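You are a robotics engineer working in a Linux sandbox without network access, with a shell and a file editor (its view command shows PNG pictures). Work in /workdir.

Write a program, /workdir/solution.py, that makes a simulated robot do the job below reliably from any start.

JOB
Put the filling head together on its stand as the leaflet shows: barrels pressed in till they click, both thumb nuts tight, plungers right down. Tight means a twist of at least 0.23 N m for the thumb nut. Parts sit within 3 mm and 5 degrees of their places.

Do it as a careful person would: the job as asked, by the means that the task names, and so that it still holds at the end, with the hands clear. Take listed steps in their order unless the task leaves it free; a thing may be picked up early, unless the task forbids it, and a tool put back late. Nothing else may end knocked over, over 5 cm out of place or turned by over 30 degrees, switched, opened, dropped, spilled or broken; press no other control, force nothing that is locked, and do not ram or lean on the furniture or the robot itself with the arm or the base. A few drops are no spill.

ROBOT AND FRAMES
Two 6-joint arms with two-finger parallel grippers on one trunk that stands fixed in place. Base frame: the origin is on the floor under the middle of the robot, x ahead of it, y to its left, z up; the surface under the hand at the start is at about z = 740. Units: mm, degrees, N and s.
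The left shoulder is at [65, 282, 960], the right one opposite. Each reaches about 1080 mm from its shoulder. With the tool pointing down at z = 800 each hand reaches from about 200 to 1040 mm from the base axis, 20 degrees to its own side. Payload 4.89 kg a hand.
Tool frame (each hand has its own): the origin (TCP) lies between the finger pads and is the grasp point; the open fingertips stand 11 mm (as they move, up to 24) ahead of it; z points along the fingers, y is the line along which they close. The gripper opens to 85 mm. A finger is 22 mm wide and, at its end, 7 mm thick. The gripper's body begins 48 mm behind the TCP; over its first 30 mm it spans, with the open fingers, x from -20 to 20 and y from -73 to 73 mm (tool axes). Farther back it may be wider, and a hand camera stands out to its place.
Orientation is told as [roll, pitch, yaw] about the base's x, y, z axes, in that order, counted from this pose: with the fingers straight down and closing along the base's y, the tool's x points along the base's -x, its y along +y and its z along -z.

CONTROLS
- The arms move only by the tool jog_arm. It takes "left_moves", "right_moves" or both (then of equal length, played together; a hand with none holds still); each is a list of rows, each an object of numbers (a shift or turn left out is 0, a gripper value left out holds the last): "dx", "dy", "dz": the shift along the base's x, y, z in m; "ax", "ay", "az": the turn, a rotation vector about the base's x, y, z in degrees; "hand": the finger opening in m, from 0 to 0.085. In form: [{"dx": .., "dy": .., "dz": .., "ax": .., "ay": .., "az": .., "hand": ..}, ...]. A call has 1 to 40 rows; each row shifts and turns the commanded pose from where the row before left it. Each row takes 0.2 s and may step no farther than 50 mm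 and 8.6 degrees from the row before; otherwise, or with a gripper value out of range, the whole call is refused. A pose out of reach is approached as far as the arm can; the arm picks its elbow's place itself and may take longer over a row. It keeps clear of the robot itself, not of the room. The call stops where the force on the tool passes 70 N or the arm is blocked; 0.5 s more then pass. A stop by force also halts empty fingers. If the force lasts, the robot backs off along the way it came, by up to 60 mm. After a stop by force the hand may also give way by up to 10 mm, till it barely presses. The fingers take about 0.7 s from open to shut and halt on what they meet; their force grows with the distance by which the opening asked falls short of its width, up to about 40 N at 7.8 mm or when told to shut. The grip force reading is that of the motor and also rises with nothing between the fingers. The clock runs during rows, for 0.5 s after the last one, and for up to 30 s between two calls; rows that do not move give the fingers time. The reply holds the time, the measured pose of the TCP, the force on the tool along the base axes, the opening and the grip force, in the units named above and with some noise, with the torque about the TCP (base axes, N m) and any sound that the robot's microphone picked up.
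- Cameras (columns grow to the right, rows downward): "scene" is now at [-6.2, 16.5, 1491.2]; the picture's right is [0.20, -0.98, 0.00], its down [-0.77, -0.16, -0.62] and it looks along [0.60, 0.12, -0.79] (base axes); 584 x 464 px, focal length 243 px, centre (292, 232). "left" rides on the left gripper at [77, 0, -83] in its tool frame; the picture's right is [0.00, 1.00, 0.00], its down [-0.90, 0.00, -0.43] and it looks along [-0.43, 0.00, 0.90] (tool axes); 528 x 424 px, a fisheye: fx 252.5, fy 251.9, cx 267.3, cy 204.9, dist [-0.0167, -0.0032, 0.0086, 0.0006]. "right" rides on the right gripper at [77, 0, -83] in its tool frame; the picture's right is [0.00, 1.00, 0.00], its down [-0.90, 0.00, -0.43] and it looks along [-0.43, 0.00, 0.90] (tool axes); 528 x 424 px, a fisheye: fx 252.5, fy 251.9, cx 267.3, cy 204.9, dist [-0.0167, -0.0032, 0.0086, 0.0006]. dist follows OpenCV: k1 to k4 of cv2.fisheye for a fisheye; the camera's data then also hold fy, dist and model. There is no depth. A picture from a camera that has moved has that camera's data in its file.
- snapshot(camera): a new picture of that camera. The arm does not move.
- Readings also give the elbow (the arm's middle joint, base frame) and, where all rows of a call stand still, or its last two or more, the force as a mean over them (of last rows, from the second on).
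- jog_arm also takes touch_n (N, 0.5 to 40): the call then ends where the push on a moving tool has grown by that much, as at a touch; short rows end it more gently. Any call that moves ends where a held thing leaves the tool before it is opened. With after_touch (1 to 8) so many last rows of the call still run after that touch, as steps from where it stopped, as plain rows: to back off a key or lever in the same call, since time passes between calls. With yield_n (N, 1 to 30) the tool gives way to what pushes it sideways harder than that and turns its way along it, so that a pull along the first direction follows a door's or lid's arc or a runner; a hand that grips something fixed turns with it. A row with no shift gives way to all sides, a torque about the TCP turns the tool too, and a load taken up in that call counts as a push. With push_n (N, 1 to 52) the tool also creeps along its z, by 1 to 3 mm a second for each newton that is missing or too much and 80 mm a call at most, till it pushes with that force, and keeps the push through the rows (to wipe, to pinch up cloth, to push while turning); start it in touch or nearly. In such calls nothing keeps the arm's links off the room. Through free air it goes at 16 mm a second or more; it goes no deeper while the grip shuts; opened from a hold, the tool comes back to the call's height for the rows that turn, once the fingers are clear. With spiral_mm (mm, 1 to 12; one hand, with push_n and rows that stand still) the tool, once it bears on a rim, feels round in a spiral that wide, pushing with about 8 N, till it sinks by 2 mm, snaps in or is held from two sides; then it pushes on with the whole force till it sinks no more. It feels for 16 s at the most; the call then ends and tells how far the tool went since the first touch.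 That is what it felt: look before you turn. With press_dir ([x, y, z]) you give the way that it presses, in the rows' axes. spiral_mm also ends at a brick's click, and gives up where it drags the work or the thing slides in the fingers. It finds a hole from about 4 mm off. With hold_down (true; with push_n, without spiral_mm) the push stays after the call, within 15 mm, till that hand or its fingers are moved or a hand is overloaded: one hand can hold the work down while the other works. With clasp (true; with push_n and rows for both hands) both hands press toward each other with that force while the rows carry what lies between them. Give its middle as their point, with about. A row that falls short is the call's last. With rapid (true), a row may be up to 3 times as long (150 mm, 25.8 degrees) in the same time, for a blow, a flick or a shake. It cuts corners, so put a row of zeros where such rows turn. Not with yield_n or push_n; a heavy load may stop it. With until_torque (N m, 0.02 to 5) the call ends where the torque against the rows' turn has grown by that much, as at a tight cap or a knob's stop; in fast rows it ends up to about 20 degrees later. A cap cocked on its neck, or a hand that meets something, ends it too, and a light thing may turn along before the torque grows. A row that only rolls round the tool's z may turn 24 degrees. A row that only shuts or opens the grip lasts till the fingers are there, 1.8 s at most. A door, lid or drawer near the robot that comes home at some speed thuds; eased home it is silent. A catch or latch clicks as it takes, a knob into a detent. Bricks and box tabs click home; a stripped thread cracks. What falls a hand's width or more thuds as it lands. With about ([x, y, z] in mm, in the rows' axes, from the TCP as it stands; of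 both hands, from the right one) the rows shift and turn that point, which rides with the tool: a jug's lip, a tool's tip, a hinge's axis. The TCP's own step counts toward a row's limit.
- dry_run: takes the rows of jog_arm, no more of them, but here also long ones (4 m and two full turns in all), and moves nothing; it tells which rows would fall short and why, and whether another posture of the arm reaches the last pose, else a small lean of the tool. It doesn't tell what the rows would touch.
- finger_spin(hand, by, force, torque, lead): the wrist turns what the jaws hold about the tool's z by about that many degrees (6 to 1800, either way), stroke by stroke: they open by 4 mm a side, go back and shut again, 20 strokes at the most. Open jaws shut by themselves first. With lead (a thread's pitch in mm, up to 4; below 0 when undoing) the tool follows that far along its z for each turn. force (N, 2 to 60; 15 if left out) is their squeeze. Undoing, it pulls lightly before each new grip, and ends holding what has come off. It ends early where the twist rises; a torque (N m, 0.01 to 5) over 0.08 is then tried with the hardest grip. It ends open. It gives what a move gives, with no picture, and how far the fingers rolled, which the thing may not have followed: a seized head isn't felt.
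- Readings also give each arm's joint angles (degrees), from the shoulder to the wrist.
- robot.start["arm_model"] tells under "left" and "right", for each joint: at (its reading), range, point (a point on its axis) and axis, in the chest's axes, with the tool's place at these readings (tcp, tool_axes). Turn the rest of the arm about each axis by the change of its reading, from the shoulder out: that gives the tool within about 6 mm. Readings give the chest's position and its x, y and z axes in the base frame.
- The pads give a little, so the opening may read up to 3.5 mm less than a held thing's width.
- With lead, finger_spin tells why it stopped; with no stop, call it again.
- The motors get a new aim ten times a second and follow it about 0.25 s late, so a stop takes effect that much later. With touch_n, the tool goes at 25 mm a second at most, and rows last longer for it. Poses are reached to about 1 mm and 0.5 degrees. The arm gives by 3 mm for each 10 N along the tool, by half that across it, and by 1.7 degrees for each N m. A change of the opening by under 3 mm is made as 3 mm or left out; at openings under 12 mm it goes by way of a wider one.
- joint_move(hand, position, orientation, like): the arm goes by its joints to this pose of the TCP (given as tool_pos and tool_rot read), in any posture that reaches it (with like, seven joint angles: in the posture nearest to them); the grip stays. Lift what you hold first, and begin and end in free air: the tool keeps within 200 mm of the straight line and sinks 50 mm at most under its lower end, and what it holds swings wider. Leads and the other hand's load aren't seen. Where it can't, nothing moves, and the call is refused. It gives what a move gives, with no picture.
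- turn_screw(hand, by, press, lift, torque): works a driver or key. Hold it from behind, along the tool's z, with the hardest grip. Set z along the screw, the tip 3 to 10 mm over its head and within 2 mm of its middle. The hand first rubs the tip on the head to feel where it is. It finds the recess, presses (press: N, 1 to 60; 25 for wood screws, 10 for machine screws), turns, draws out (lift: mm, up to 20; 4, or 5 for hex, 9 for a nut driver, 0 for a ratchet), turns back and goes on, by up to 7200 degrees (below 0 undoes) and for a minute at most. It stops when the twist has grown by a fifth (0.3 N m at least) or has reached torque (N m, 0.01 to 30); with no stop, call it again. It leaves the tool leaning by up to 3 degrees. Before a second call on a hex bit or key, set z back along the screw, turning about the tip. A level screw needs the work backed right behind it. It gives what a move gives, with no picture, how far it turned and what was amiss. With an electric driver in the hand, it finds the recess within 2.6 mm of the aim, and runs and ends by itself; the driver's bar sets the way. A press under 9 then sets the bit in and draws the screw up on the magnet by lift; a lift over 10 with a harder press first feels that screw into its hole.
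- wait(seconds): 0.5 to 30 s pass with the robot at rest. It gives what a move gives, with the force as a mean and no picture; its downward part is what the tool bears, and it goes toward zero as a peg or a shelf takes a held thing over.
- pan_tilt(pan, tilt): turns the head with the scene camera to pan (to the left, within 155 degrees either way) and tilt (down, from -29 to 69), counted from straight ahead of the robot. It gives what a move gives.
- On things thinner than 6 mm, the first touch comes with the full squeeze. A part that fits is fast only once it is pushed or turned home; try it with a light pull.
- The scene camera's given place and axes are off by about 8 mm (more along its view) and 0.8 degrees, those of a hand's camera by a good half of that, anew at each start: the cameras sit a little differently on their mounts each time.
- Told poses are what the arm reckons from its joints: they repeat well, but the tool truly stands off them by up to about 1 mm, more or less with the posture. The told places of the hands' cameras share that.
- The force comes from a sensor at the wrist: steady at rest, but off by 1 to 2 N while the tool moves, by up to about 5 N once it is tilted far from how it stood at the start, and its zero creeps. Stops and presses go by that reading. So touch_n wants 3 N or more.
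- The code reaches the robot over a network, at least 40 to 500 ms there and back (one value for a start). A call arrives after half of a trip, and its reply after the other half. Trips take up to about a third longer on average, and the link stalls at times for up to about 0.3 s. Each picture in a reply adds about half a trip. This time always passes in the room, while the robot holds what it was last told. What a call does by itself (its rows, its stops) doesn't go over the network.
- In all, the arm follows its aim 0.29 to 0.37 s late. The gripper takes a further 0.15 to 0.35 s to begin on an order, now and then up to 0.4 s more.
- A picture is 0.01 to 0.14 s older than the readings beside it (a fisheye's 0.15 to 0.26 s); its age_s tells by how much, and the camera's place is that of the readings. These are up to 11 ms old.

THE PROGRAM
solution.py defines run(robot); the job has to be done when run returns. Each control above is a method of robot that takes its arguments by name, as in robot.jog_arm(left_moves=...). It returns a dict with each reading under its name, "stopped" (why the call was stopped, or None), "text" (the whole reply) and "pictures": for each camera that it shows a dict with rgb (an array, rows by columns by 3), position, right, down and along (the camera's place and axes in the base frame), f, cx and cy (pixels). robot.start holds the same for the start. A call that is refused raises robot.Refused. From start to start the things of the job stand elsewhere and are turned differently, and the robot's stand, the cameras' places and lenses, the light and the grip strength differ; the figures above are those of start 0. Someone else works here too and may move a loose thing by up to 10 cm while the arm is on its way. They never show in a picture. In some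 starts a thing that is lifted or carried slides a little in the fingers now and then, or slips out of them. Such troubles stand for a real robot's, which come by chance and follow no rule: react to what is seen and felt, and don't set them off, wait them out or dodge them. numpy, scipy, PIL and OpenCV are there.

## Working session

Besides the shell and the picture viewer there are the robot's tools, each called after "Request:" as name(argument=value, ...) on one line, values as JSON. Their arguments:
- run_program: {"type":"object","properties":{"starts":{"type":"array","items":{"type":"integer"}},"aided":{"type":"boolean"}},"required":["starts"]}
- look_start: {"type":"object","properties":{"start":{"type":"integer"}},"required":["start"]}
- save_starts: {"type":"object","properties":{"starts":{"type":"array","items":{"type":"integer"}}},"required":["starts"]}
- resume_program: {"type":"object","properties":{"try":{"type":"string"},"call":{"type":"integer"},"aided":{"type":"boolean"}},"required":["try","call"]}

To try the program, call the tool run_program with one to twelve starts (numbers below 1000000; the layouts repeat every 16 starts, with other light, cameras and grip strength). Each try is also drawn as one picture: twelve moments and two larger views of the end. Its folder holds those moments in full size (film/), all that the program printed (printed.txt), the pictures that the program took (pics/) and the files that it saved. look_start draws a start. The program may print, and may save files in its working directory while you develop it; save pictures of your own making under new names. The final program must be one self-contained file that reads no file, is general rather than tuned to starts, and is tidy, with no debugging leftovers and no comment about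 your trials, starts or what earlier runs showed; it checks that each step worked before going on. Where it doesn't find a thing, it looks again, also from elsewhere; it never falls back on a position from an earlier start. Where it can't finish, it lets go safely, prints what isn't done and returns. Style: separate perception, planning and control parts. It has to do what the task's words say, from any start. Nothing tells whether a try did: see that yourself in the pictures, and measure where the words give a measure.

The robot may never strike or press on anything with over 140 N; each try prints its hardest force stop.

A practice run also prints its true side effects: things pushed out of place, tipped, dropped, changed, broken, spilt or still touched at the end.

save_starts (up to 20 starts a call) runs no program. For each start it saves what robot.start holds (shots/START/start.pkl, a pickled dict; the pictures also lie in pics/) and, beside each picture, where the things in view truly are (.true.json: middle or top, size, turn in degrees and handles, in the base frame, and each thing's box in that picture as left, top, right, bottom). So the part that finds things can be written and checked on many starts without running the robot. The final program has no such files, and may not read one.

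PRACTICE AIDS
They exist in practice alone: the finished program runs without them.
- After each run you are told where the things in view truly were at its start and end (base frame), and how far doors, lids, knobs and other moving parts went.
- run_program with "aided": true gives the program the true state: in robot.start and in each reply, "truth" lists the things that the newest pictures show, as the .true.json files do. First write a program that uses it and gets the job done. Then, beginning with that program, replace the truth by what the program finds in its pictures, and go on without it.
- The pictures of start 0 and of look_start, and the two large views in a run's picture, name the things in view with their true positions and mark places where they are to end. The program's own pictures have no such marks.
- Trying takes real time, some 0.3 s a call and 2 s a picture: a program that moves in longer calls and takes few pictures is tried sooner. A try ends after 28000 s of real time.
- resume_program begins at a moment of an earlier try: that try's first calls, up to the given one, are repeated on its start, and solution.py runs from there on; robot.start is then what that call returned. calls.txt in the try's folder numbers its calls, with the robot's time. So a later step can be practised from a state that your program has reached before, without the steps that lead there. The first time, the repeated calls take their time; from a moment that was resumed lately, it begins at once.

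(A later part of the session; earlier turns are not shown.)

View /workdir/tmp/a.png

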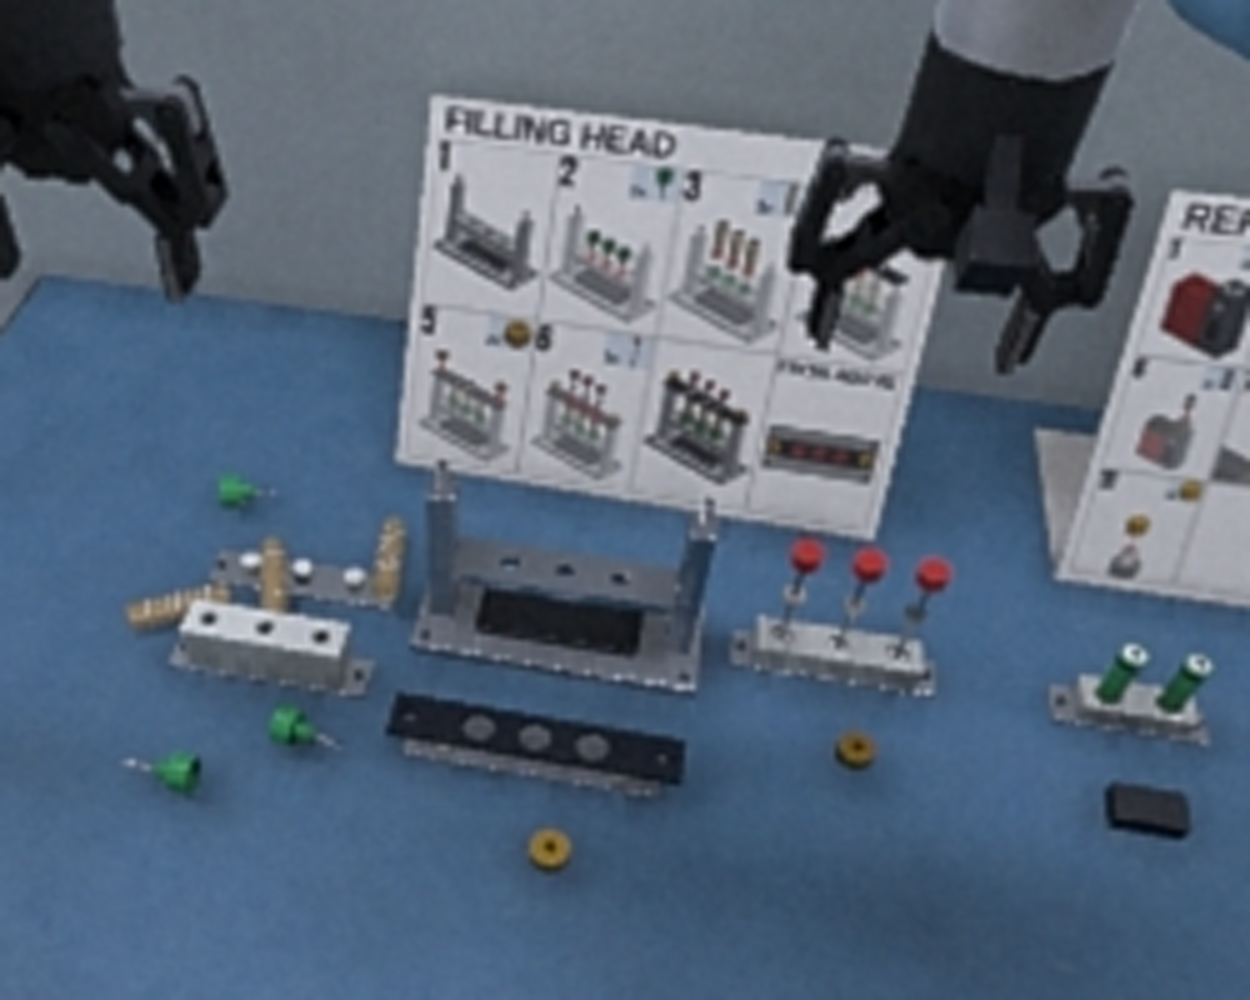

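View /workdir/tmp/sc0.png

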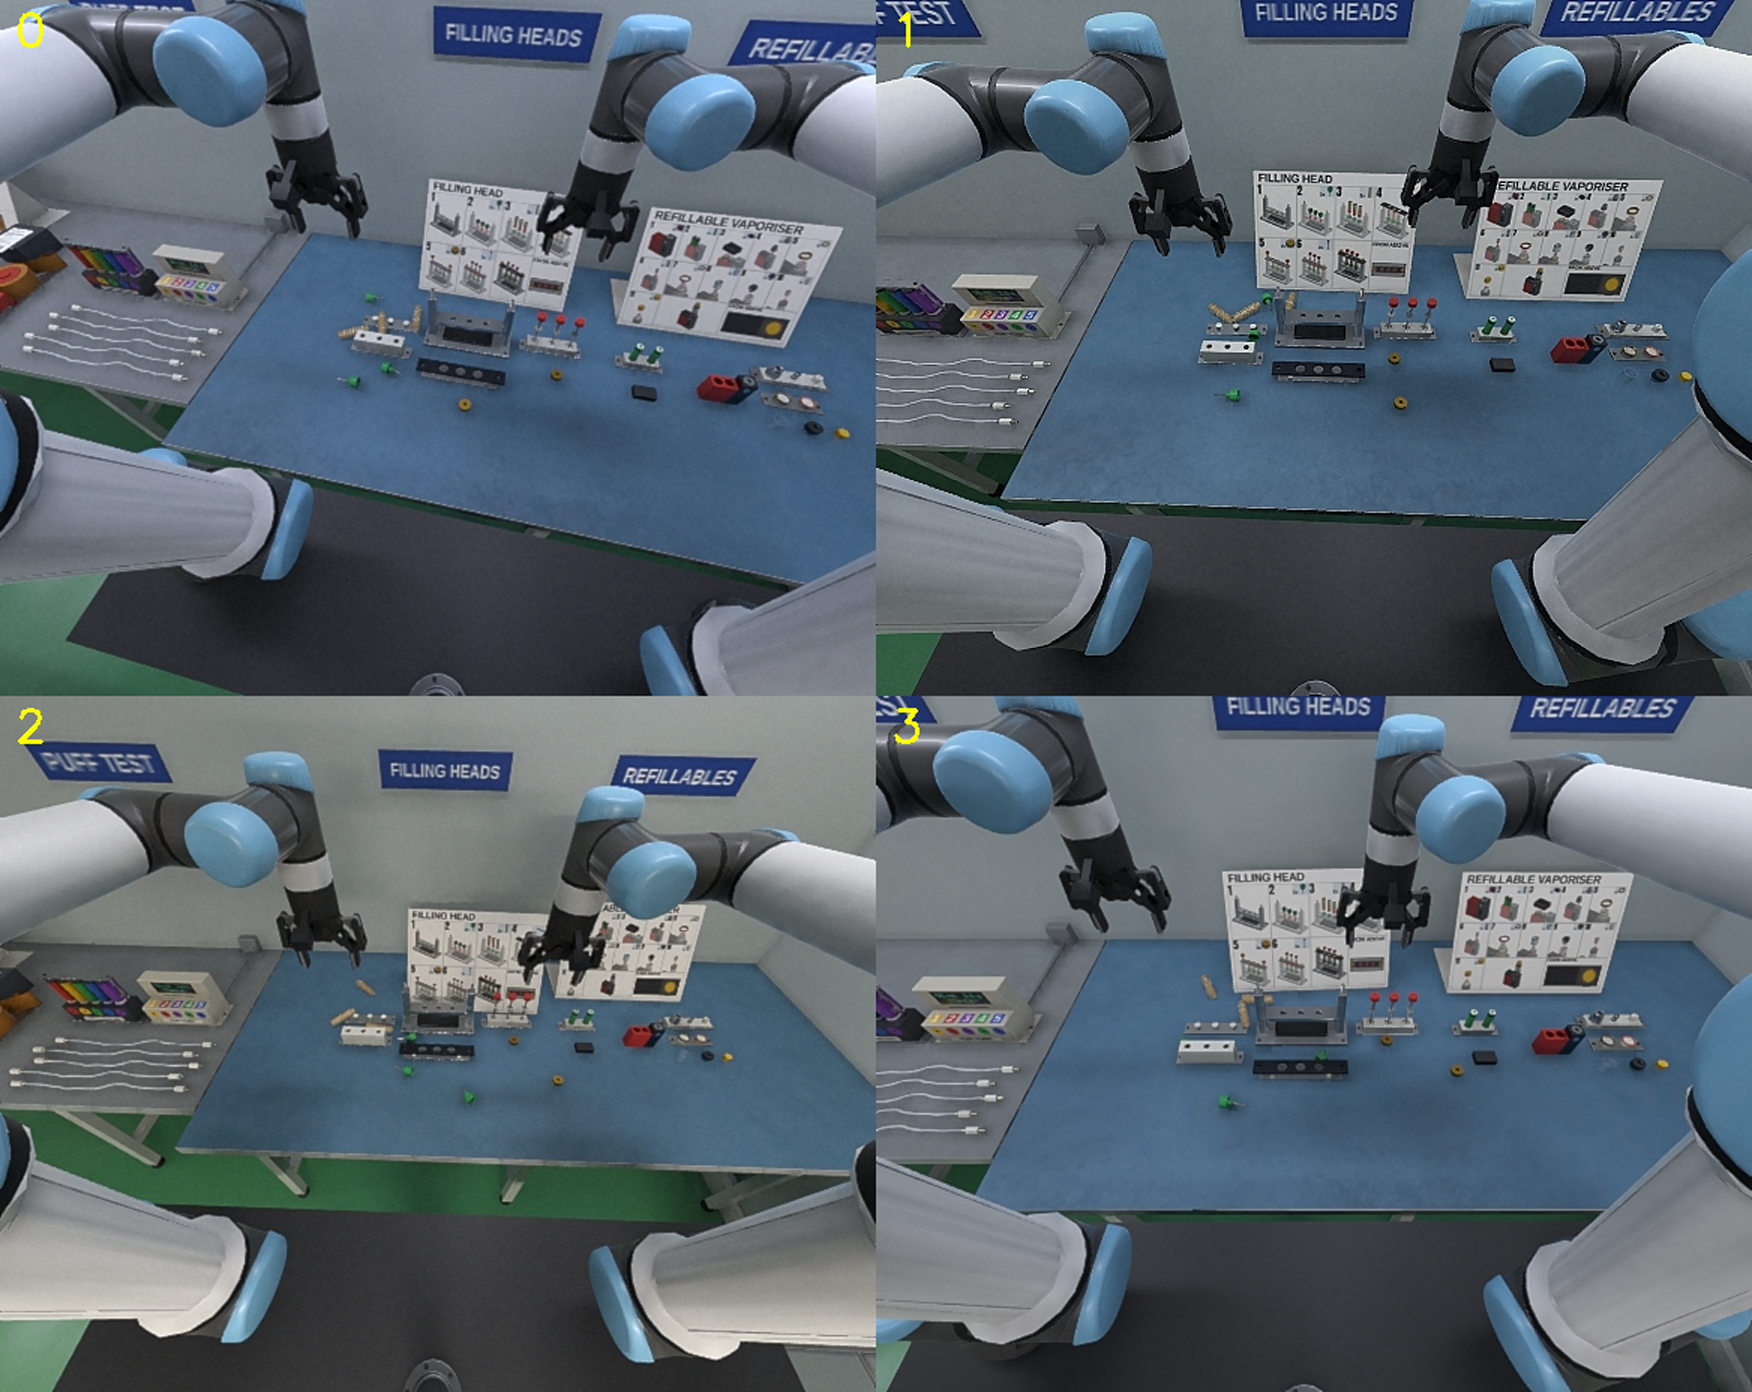

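```bash
cd /workdir; grep -v -e battery -e cover -e plunger tmp/truths.txt | sed -n '75,200p' | sed 's/\.0//g; s/dosing //; s/filling //; s/\[22, 22, 80\]//; s/\[28, 28, 54\]//; s/\[28, 28, 17\]//'; grep plunger tmp/truths.txt | awk '{print $3,$4,$5,$9,$10}' | sort | uniq -c; python3 -c "
import pickle,cv2,numpy as np
ims=[]
for i in range(16):
    s=pickle.load(open(f'shots/{i}/start.pkl','rb'))
    print(i,s['left_tool_pos'],s['left_tool_rot'],s['right_tool_pos'],s['right_tool_rot'],s['head pan, tilt'],s['chest position'],s['pictures']['scene']['f'],s['pictures']['left']['f'],s['pictures']['left']['cx'])
    im=s['pictures']['left']['rgb'][:,:,::-1].copy()
    cv2.putText(im,str(i),(10,30),0,1,(0,255,255),2)
    ims.append(im[:330])
g=np.vstack([np.hstack(ims[4*k:4*k+4]) for k in range(4)])
cv2.imwrite(f'tmp/l.png',g)
"
```

```text
--- 7
   barrel [684, 136, 784]  -90 0 [744, 824] 
   barrel [749, 265, 751]  -139 90 [740, 762] 
   barrel [768, 178, 751]  23 90 [740, 762] 
   nozzle [480, 147, 754]  -107 89 [739, 768] 
   nozzle [548, 207, 754]  16 89 [739, 768] 
   nozzle [773, 105, 754]  -28 89 [739, 768] 
   guide plate [554, -35, 760] [216, 36, 8] -90 0 [756, 764] 
   thumb nut [547, -335, 748]  21 0 [740, 757] 
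   thumb nut [571, -190, 748]  100 0 [740, 757] 
--- 8
   barrel [572, 168, 751]  3 90 [737, 764] 
   barrel [715, 154, 751]  146 90 [736, 766] 
   barrel [806, 261, 751]  20 90 [740, 762] 
   nozzle [371, 131, 754]  176 89 [739, 768] 
   nozzle [427, -25, 754]  -127 89 [739, 768] 
   nozzle [524, 305, 754]  -143 89 [739, 768] 
   guide plate [504, -35, 760] [216, 36, 8] -90 0 [756, 764] 
   leaflet [849, -62, 873] [420, 193, 265] -83 0 [740, 1005] 
   thumb nut [435, -173, 748]  -145 0 [740, 757] 
   thumb nut [515, -240, 748]  -134 0 [740, 757] 
--- 9
   barrel [661, 63, 755]  159 95 [740, 769] 
   barrel [678, 201, 755]  -53 90 [741, 768] 
   barrel [869, 175, 751]  -142 90 [740, 762] 
   nozzle [480, -62, 754]  104 89 [739, 768] 
   nozzle [546, 124, 754]  -130 89 [736, 771] 
   nozzle [888, 83, 754]  -58 89 [739, 768] 
   guide plate [554, -85, 760] [216, 36, 8] -90 0 [756, 764] 
   leaflet [854, -214, 873] [420, 193, 265] -97 0 [740, 1005] 
   thumb nut [483, -126, 748]  -171 0 [740, 757] 
   thumb nut [605, -354, 748]  18 0 [740, 757] 
--- 10
   barrel [802, 163, 751]  156 90 [740, 762] 
   barrel [829, 244, 751]  -69 90 [740, 762] 
   barrel [842, 331, 751]  -69 90 [740, 762] 
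   nozzle [526, 153, 754]  156 89 [739, 768] 
   nozzle [596, 365, 754]  95 89 [739, 768] 
   nozzle [674, 9, 754]  51 89 [739, 768] 
   guide plate [604, 15, 760] [216, 36, 8] -90 0 [756, 764] 
   thumb nut [545, -207, 748]  -134 0 [740, 757] 
   thumb nut [797, -145, 748]  108 0 [740, 757] 
--- 11
   barrel [632, 317, 751]  -31 90 [740, 762] 
   barrel [730, 94, 753]  54 93 [737, 769] 
   barrel [768, 212, 751]  -31 90 [740, 762] 
   nozzle [473, 183, 754]  76 89 [739, 768] 
   nozzle [630, -183, 750]  -146 72 [726, 773] 
   nozzle [786, 300, 754]  89 89 [739, 768] 
   guide plate [554, -35, 760] [216, 36, 8] -90 0 [756, 764] 
   leaflet [897, -76, 873] [420, 193, 265] -87 0 [740, 1005] 
   thumb nut [513, -335, 748]  11 0 [740, 757] 
   thumb nut [624, -224, 748]  163 0 [740, 757] 
--- 12
   barrel [592, 406, 751]  61 90 [740, 762] 
   barrel [658, 195, 751]  81 90 [740, 763] 
   barrel [776, 283, 751]  -54 90 [740, 762] 
   nozzle [558, 251, 754]  -75 89 [739, 768] 
   nozzle [720, 404, 754]  -8 89 [739, 768] 
   nozzle [762, 184, 754]  161 89 [739, 768] 
   guide plate [554, 65, 760] [216, 36, 8] -90 0 [756, 764] 
   thumb nut [450, -6, 748]  -4 0 [740, 757] 
   thumb nut [582, -221, 748]  -56 0 [740, 757] 
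--- 13
   barrel [741, 67, 755]  109 90 [744, 766] 
   barrel [794, 244, 751]  -121 90 [736, 766] 
   barrel [806, 138, 751]  -117 90 [740, 762] 
   nozzle [495, 135, 754]  -51 89 [739, 768] 
   nozzle [760, 294, 754]  133 90 [736, 772] 
   nozzle [823, -124, 754]  166 89 [739, 768] 
   guide plate [604, -85, 760] [216, 36, 8] -90 0 [756, 764] 
   thumb nut [557, -245, 748]  44 0 [740, 757] 
   thumb nut [612, -285, 748]  -127 0 [740, 757] 
--- 14
   barrel [639, 259, 751]  135 90 [740, 762] 
   barrel [691, 84, 751]  -22 90 [740, 762] 
   barrel [818, 93, 751]  159 90 [740, 762] 
   nozzle [439, 49, 754]  129 89 [739, 768] 
   nozzle [774, 284, 754]  -33 89 [739, 768] 
   nozzle [828, 11, 754]  -152 89 [739, 768] 
   guide plate [604, -85, 760] [216, 36, 8] -90 0 [756, 764] 
   thumb nut [656, -284, 748]  109 0 [740, 757] 
   thumb nut [667, -371, 748]  6 0 [740, 757] 
   vaporiser body [669, -690, 778] [84, 32, 76] -90 0 [740, 816] 
--- 15
   barrel [700, 181, 751]  129 90 [740, 762] 
   barrel [714, 253, 751]  -170 90 [740, 762] 
   barrel [776, 324, 751]  82 90 [740, 762] 
   nozzle [436, 135, 754]  -62 89 [739, 768] 
   nozzle [709, -6, 754]  -69 89 [739, 768] 
   nozzle [728, 99, 754]  -44 89 [739, 768] 
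   guide plate [504, 15, 760] [216, 36, 8] -90 0 [756, 764] 
   thumb nut [486, -141, 748]  -32 0 [740, 757] 
   thumb nut [727, -251, 748]  175 0 [740, 757] 
      2 [634.0, -106.0, 803.0] -90.0 0
      2 [634.0, -150.0, 803.0] -90.0 0
      3 [634.0, -156.0, 803.0] -90.0 0
      2 [634.0, -194.0, 803.0] -90.0 0
      3 [634.0, -200.0, 803.0] -90.0 0
      1 [634.0, -206.0, 803.0] -90.0 0
      3 [634.0, -244.0, 803.0] -90.0 0
      1 [634.0, -250.0, 803.0] -90.0 0
      1 [634.0, -294.0, 803.0] -90.0 0
      1 [684.0, -106.0, 803.0] -90.0 0
      1 [684.0, -150.0, 803.0] -90.0 0
      1 [684.0, -194.0, 803.0] -90.0 0
      4 [684.0, -206.0, 803.0] -90.0 0
      4 [684.0, -250.0, 803.0] -90.0 0
      1 [684.0, -256.0, 803.0] -90.0 0
      4 [684.0, -294.0, 803.0] -90.0 0
      1 [684.0, -300.0, 803.0] -90.0 0
      1 [684.0, -344.0, 803.0] -90.0 0
      2 [734.0, -156.0, 803.0] -90.0 0
      2 [734.0, -200.0, 803.0] -90.0 0
      2 [734.0, -244.0, 803.0] -90.0 0
      2 [734.0, -256.0, 803.0] -90.0 0
      2 [734.0, -300.0, 803.0] -90.0 0
      2 [734.0, -344.0, 803.0] -90.0 0
0 [472.4, 301.6, 1141.7] [0.0, 0.0, 0.0] [550.4, -108.3, 1104.8] [0.0, -0.1, 0.0] [11.7, 52.0] [-0.0, 0.1, 960.0] 243.1 252.5 267.3
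1 [513.0, 226.8, 1093.8] [0.0, -0.1, 0.0] [596.6, -196.3, 1097.5] [0.0, 0.0, -0.1] [2.1, 52.0] [-0.1, 0.1, 959.8] 257.1 252.5 267.3
2 [515.9, 217.6, 1118.3] [0.0, 0.1, 0.0] [521.1, -207.8, 1092.0] [0.1, -0.1, -0.1] [1.9, 49.2] [-0.1, 0.1, 959.9] 222.3 252.5 267.3
3 [536.7, 282.5, 1114.2] [0.0, 0.0, -0.1] [546.7, -124.0, 1077.1] [0.0, 0.0, 0.0] [-1.5, 51.6] [-0.1, -0.0, 960.0] 261.5 252.5 267.3
4 [525.2, 196.3, 1139.0] [0.0, 0.1, 0.0] [524.5, -197.3, 1117.5] [0.1, -0.1, 0.0] [0.2, 50.2] [-0.1, 0.1, 960.2] 263.1 252.5 267.3
5 [526.9, 190.8, 1136.3] [0.0, 0.0, 0.1] [585.5, -305.1, 1137.3] [0.0, 0.0, 0.1] [1.0, 49.9] [0.1, 0.2, 960.0] 262.3 252.5 267.3
6 [504.5, 244.1, 1154.0] [0.0, 0.0, 0.0] [533.4, -172.5, 1062.1] [0.0, 0.0, 0.0] [11.1, 51.2] [-0.0, -0.1, 960.0] 227.9 252.5 267.3
7 [534.4, 169.0, 1151.7] [-0.1, 0.0, 0.0] [517.6, -215.0, 1126.0] [0.1, 0.0, 0.0] [-4.4, 50.1] [0.0, -0.1, 960.1] 292.5 252.5 267.3
8 [682.5, 275.0, 1064.7] [0.0, 0.0, 0.0] [497.6, -258.2, 1086.0] [0.0, 0.0, 0.0] [0.1, 53.7] [0.0, -0.2, 960.0] 224.2 252.5 267.3
9 [536.5, 162.4, 1114.9] [0.0, 0.0, 0.0] [632.3, -276.1, 1118.3] [0.0, 0.0, 0.0] [-2.7, 49.0] [-0.1, 0.0, 960.3] 299.9 252.5 267.3
10 [604.3, 362.2, 1141.7] [-0.1, -0.1, 0.1] [534.3, -170.2, 1146.4] [0.0, 0.0, 0.0] [5.8, 47.5] [0.0, -0.1, 959.9] 276.3 252.5 267.3
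11 [570.2, 322.7, 1144.6] [0.0, 0.0, 0.0] [561.2, -245.1, 1060.5] [0.0, 0.0, -0.1] [0.8, 49.5] [-0.0, 0.1, 959.9] 218.9 252.5 267.3
12 [533.5, 349.4, 1076.0] [0.1, 0.0, -0.1] [544.8, -131.0, 1116.3] [0.0, -0.1, 0.0] [9.3, 50.8] [-0.1, -0.1, 960.1] 218.6 252.5 267.3
13 [506.4, 240.6, 1139.7] [0.1, -0.1, 0.0] [485.1, -281.2, 1114.8] [0.1, 0.0, 0.0] [-4.9, 38.9] [0.1, -0.0, 960.1] 218.5 252.5 267.3
14 [621.5, 157.8, 1088.3] [0.0, 0.0, 0.0] [622.1, -394.4, 1069.4] [0.0, 0.0, 0.0] [-4.8, 50.1] [0.0, -0.0, 960.0] 279.6 252.5 267.3
15 [633.3, 319.7, 1053.0] [0.0, 0.0, -0.1] [514.5, -222.7, 1060.2] [0.1, -0.1, 0.0] [4.2, 50.7] [0.0, -0.1, 960.1] 272.3 252.5 267.3
```

View /workdir/tmp/l.png

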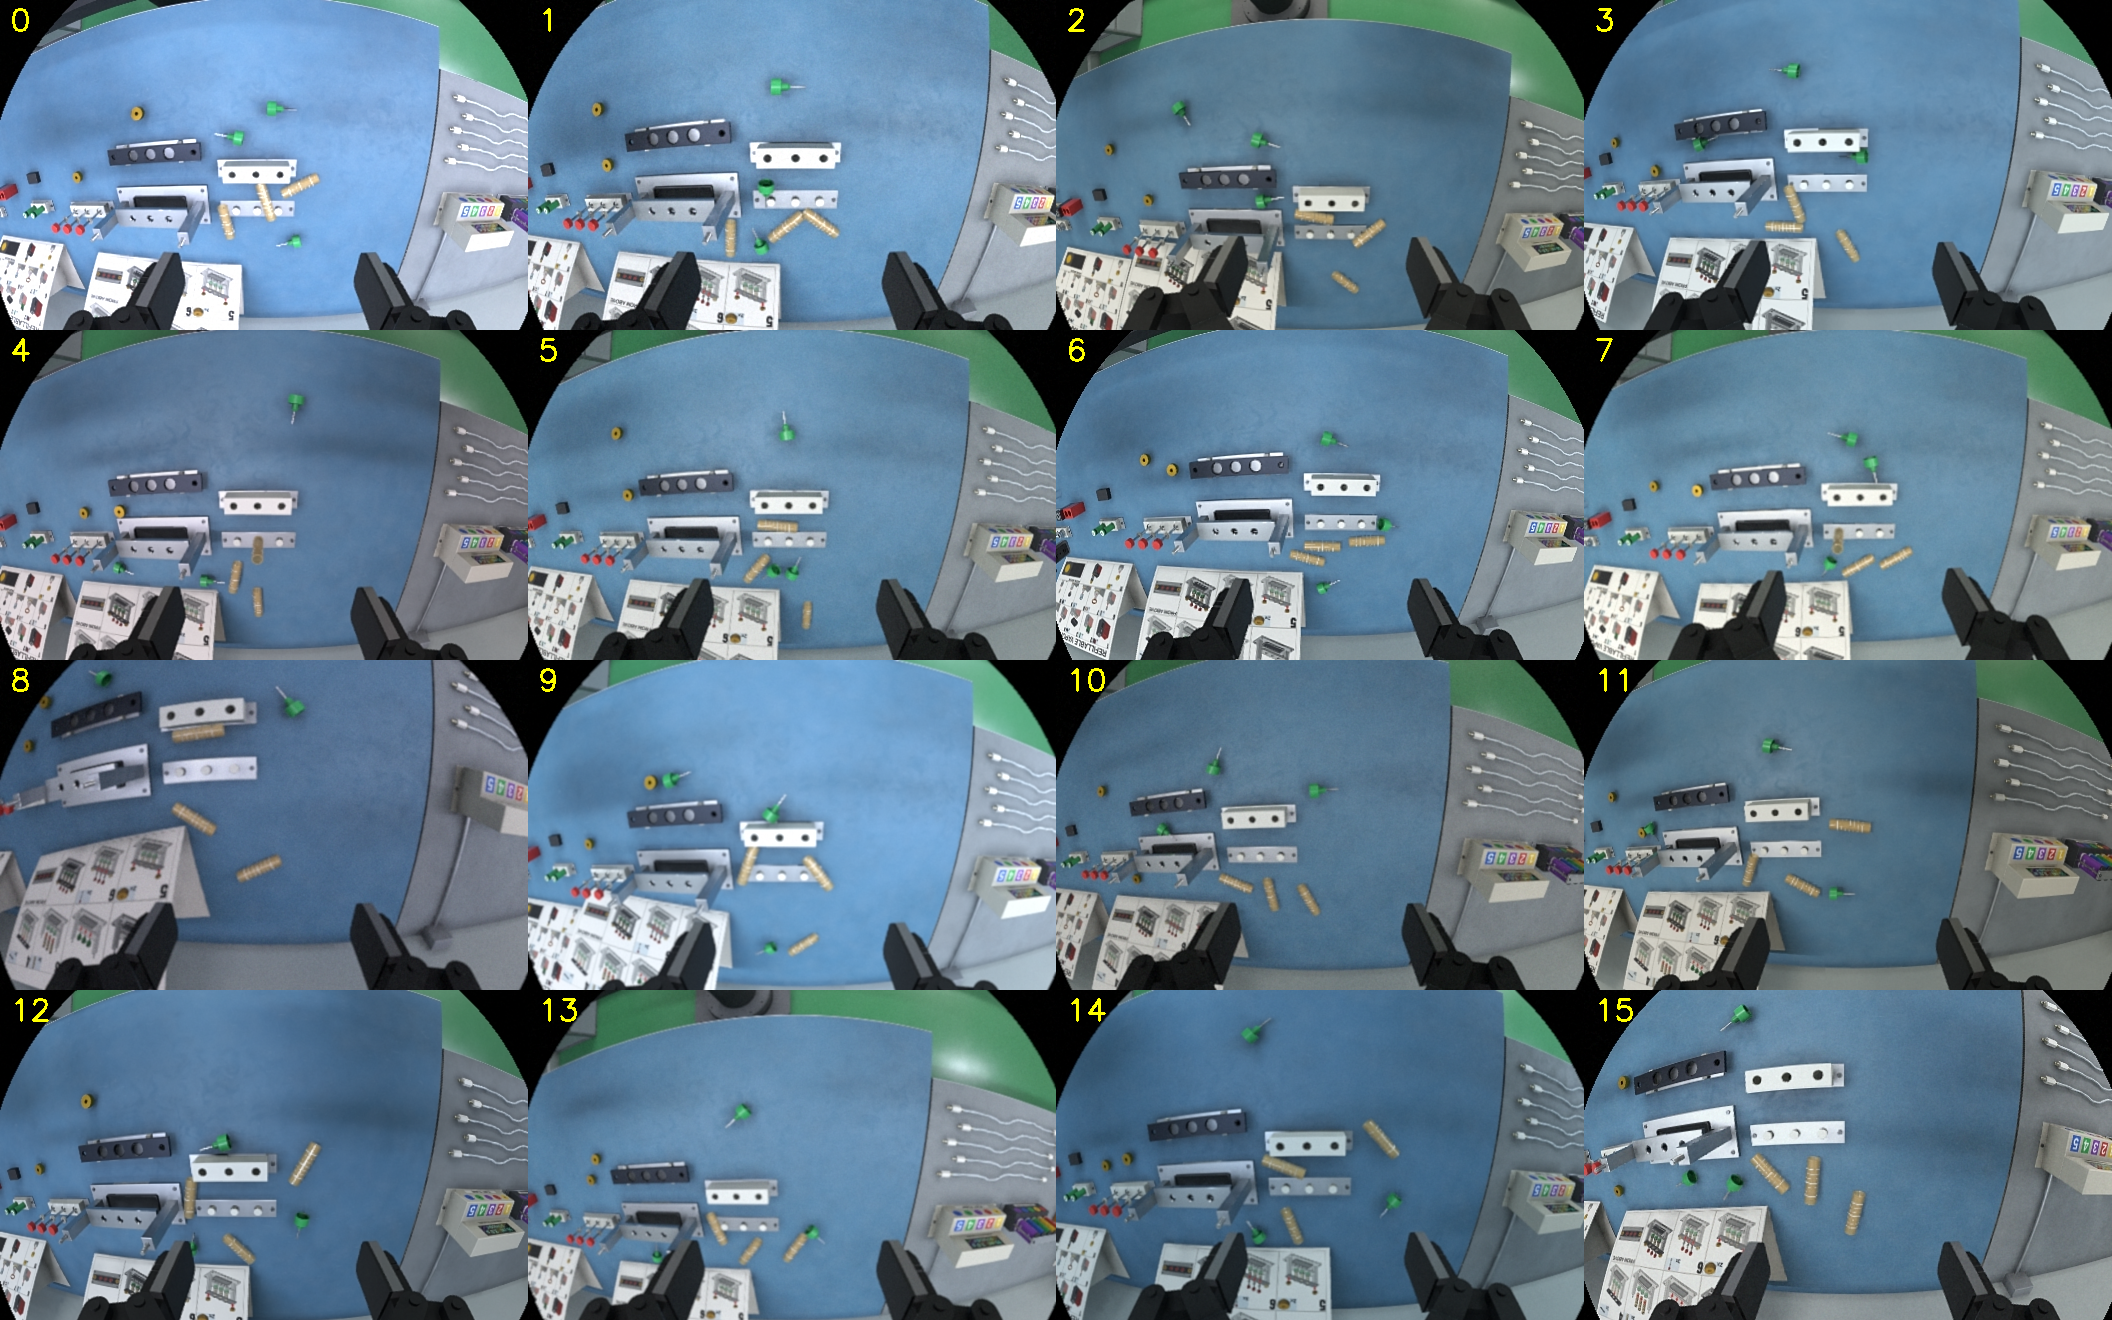

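```bash
cd /workdir; mkdir -p dev; cat > dev/base0.py <<'EOF'
import numpy as np, time, pickle
from scipy.spatial.transform import Rotation as Rot
R0=np.diag([-1.,1.,-1.])
def R_of(rpy): return Rot.from_euler('xyz',rpy,degrees=True).as_matrix()@R0
class Arm:
    def __init__(s,robot,hand):
        s.r=robot; s.h=hand; s.sync(robot.start)
    def sync(s,rep):
        s.p=np.array(rep[s.h+'_tool_pos'],float); s.R=R_of(rep[s.h+'_tool_rot'])
    def rows(s,p,R,step=45,ang=8,hand=None):
        d=np.array(p,float)-s.p; rv=Rot.from_matrix(R@s.R.T).as_rotvec(degrees=True)
        n=int(max(1,np.ceil(np.linalg.norm(d)/step),np.ceil(np.linalg.norm(rv)/ang)))
        row=dict(dx=d[0]/n/1000,dy=d[1]/n/1000,dz=d[2]/n/1000,ax=rv[0]/n,ay=rv[1]/n,az=rv[2]/n)
        if hand is not None: row['hand']=hand/1000
        return [dict(row) for _ in range(n)]
    def go(s,p,rpy=None,step=45,ang=8,hand=None,still=0,R=None,**kw):
        if R is None: R=s.R if rpy is None else R_of(rpy)
        rows=s.rows(p,R,step,ang,hand)+[{}]*still
        for i in range(0,len(rows),40):
            t=time.time()
            rep=s.r.jog_arm(**{s.h+'_moves':rows[i:i+40]},**kw)
        s.p=np.array(p,float); s.R=R
        print(s.h,'go',np.round(p,1),rpy,'->',rep[s.h+'_tool_pos'],rep[s.h+'_tool_rot'],'F',rep[s.h+'_ft_force'],'w',rep[s.h+'_width'],rep['stopped'],'t',rep['clock'],'pics',list(rep.get('pictures',{})),'%.1fs'%(time.time()-t))
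        if rep['stopped']: s.sync(rep)
        return rep
    def snap(s):
        t=time.time(); rep=s.r.snapshot(camera=s.h); print('snap %.1fs'%(time.time()-t)); return rep
EOF
cat dev/base0.py > solution.py; cat >> solution.py <<'EOF'
def run(robot):
    print([m for m in dir(robot) if not m.startswith('__')])
    L=Arm(robot,'left'); Rr=Arm(robot,'right')
    rep=Rr.go([500,-400,1100]); print(rep['text']); print(rep.keys())
    for y in (130,30,-70):
        L.go([740,y,1020],[0,-40,0]); rep=L.snap()
    print(rep['text']); print(rep.keys())
    L.go([720,130,960],[0,-40,0]); L.snap()
    L.go([720,-50,960],[0,-40,0]); L.snap()
    L.go([640,65,980],[0,0,0]); L.snap()
EOF
```

```text
(no output)
```

Request:
run_program(starts=[0], aided=true)

```text
start 0: the program ran to its end; ended at 19 s after 13 calls; force stops 0; side effects: none; picture: runs/002_start0/film.png
truly, at the start (base frame, mm): filling nozzle middle [426.0, 327.0, 754.0], turned 89.0 degrees; dosing plunger middle [634.0, -106.0, 803.0], turned -90.0 degrees; filling nozzle middle [477.0, 228.0, 754.0], turned -102.0 degrees; dosing plunger middle [634.0, -150.0, 803.0], turned -90.0 degrees; filling nozzle middle [715.0, 349.0, 754.0], turned -73.0 degrees; dosing plunger middle [634.0, -194.0, 803.0], turned -90.0 degrees; guide plate middle [504.0, 65.0, 760.0], turned -90.0 degrees; dosing barrel middle [578.0, 367.0, 751.0], turned -150.0 degrees; dosing barrel middle [614.0, 298.0, 755.0], turned 164.0 degrees; dosing barrel middle [662.0, 213.0, 754.0], turned 7.0 degrees; thumb nut middle [418.0, 40.0, 748.0], turned 92.0 degrees; thumb nut middle [546.0, -166.0, 748.0], turned -134.0 degrees; battery cell middle [629.0, -348.0, 778.0], turned -90.0 degrees; battery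 cell middle [629.0, -392.0, 778.0], turned -90.0 degrees; cell cover middle [539.0, -370.0, 748.0], turned -90.0 degrees; leaflet middle [878.0, 26.0, 873.0], turned -92.0 degrees
truly, at the end (base frame, mm): filling nozzle middle [426.0, 327.0, 754.0], turned 89.0 degrees; dosing plunger middle [634.0, -106.0, 803.0], turned -90.0 degrees; filling nozzle middle [477.0, 228.0, 754.0], turned -102.0 degrees; dosing plunger middle [634.0, -150.0, 803.0], turned -90.0 degrees; filling nozzle middle [715.0, 349.0, 754.0], turned -73.0 degrees; dosing plunger middle [634.0, -194.0, 803.0], turned -90.0 degrees; guide plate middle [504.0, 65.0, 760.0], turned -90.0 degrees; dosing barrel middle [578.0, 367.0, 751.0], turned -150.0 degrees; dosing barrel middle [614.0, 298.0, 755.0], turned 164.0 degrees; dosing barrel middle [662.0, 213.0, 754.0], turned 7.0 degrees; thumb nut middle [418.0, 40.0, 748.0], turned 92.0 degrees; thumb nut middle [546.0, -166.0, 748.0], turned -134.0 degrees; leaflet middle [878.0, 26.0, 873.0], turned -92.0 degrees; battery cell middle [629.0, -392.0, 778.0], turned -90.0 degrees; battery cell middle [629.0, -348.0, 778.0], turned -90.0 degrees; cell cover middle [539.0, -370.0, 748.0], turned -90.0 degrees
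['Refused', '_answer', '_n', 'start']
right go [ 500 -400 1100] None -> [499.3, -400.0, 1100.1] [0.2, -0.1, 0.0] F [-0.3, 0.3, 0.3] w 85.3 None t 2.4 pics [] 2.3s
clock: 2.4
left_tool_pos: [472.4, 301.5, 1141.7]
left_tool_rot: [0.0, 0.0, 0.0]
left_ft_force: [-0.1, 0.3, 0.0]
left_torque: [-0.04, -0.01, 0.0]
left_width: 85.3
left_finger_force: 0.0
left_joint angles: [-2.2, -11.5, 0.0, 100.4, 89.0, 90.0, -2.2]
left_elbow: [-24.1, 410.0, 1376.9]
right_tool_pos: [499.3, -400.0, 1100.1]
right_tool_rot: [0.2, -0.1, 0.0]
right_ft_force: [-0.3, 0.3, 0.3]
right_torque: [-0.05, -0.05, 0.0]
right_width: 85.3
right_finger_force: 0.0
right_joint angles: [-15.3, -9.7, 0.0, 105.1, 95.4, 89.8, -15.3]
right_elbow: [-6.9, -394.0, 1379.2]
right joints allow a turn about the tool's z of: [190.0, -160.0]
chest position: [-0.0, -0.0, 960.0]
chest axes: [[1.0, -0.0001, 0.0], [0.0001, 1.0, 0.0001], [0.0, -0.0001, 1.0]]
head pan, tilt: [11.7, 52.0]
dict_keys(['stopped', 'text', 'clock', 'left_tool_pos', 'left_tool_rot', 'left_ft_force', 'left_torque', 'left_width', 'left_finger_force', 'left_joint angles', 'left_elbow', 'right_tool_pos', 'right_tool_rot', 'right_ft_force', 'right_torque', 'right_width', 'right_finger_force', 'right_joint angles', 'right_elbow', "right joints allow a turn about the tool's z of", 'chest position', 'chest axes', 'head pan, tilt', 'truth', 'pictures'])
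left go [ 740  130 1020] [0, -40, 0] -> [739.7, 129.4, 1020.1] [0.0, -39.8, 0.1] F [-0.3, 0.8, -0.4] w 85.3 None t 5.0 pics [] 3.7s
snap 2.9s
left go [ 740   30 1020] [0, -40, 0] -> [740.6, 30.0, 1019.7] [0.0, -40.0, 0.1] F [-0.7, 0.6, -0.9] w 85.3 None t 7.3 pics [] 2.4s
snap 2.4s
left go [ 740  -70 1020] [0, -40, 0] -> [740.5, -70.1, 1019.6] [0.0, -40.0, 0.1] F [-0.3, 0.8, -0.6] w 85.3 None t 9.9 pics [] 2.4s
snap 2.0s
taken
dict_keys(['stopped', 'text', 'taken', 'truth', 'pictures'])
left go [720 130 960] [0, -40, 0] -> [720.6, 129.5, 959.6] [-0.2, -40.1, 0.1] F [-0.3, 0.3, -0.6] w 85.3 None t 12.7 pics [] 2.3s
snap 2.0s
left go [720 -50 960] [0, -40, 0] -> [720.8, -50.9, 959.8] [0.0, -40.0, 0.1] F [-0.4, 0.5, -0.8] w 85.3 None t 15.2 pics [] 2.5s
snap 2.2s
left go [640  65 980] [0, 0, 0] -> [640.1, 64.9, 980.6] [-0.2, -0.3, -0.1] F [-0.1, -0.1, 0.0] w 85.3 None t 17.9 pics [] 2.4s
snap 2.2s
```

```bash
cd /workdir; ls runs/002_start0 runs/002_start0/*/; cat runs/002_start0/calls.txt | cut -c1-200; python3 -c "
import cv2,numpy as np,glob
fs=sorted(glob.glob('runs/002_start0/pics/*_left.png'))
print(fs)
"
```

```text
runs/002_start0:
calls.txt
film
film.png
pics
printed.txt
solution.py

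runs/002_start0/film/:
00_0s.png
01_0s.png
02_5s.png
03_5s.png
04_5s.png
05_10s.png
06_10s.png
07_16s.png
08_16s.png
09_16s.png
10_19s.png
11_19s.png

runs/002_start0/pics/:
000_left.json
000_left.png
000_right.json
000_right.png
000_scene.json
000_scene.png
004_left.json
004_left.png
006_left.json
006_left.png
008_left.json
008_left.png
011_left.json
011_left.png
013_left.json
013_left.png
016_left.json
016_left.png
1 2.4 s jog_arm
2 5.0 s jog_arm
3 5.4 s snapshot
4 7.3 s jog_arm
5 8.0 s snapshot
6 9.9 s jog_arm
7 10.3 s snapshot
8 12.7 s jog_arm
9 13.1 s snapshot
10 15.2 s jog_arm
11 15.7 s snapshot
12 17.9 s jog_arm
13 18.4 s snapshot
['runs/002_start0/pics/000_left.png', 'runs/002_start0/pics/004_left.png', 'runs/002_start0/pics/006_left.png', 'runs/002_start0/pics/008_left.png', 'runs/002_start0/pics/011_left.png', 'runs/002_start0/pics/013_left.png', 'runs/002_start0/pics/016_left.png']
```

View /workdir/runs/002_start0/film.png

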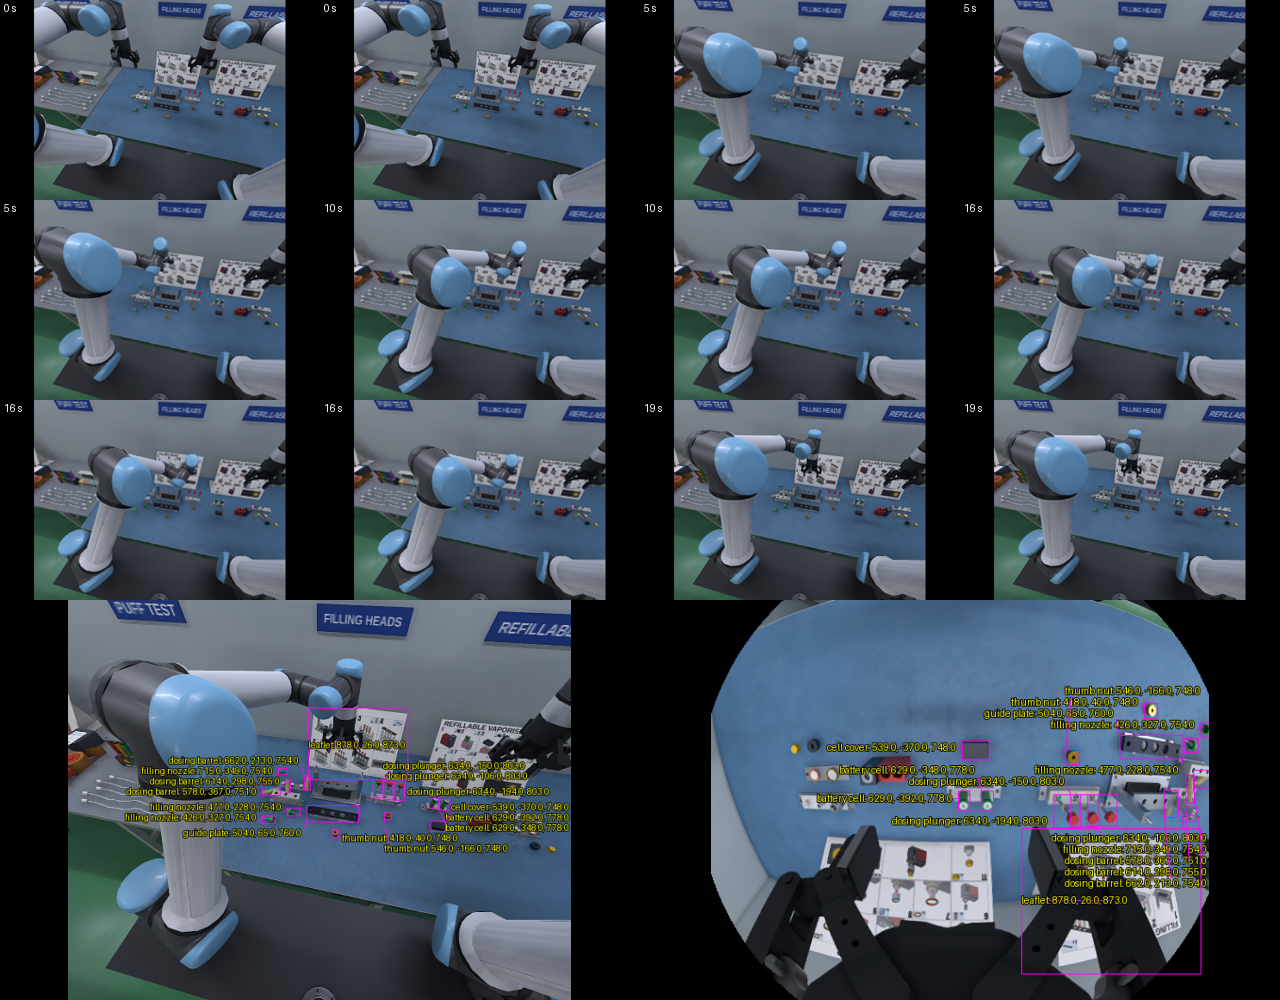

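```bash
cd /workdir; python3 -c "
import cv2,numpy as np,glob
a=[cv2.imread(f'runs/002_start0/pics/{n}_left.png')[::-1,::-1] for n in ('011','013')]
cv2.imwrite('tmp/a.png',cv2.resize(np.hstack([x[90:400,60:470] for x in a]),None,fx=2.4,fy=2.4,interpolation=cv2.INTER_CUBIC))
a=cv2.imread(f'runs/002_start0/pics/016_left.png')
cv2.imwrite('tmp/b.png',cv2.resize(a,None,fx=2.4,fy=2.4,interpolation=cv2.INTER_CUBIC))
"
```

```text
(no output)
```

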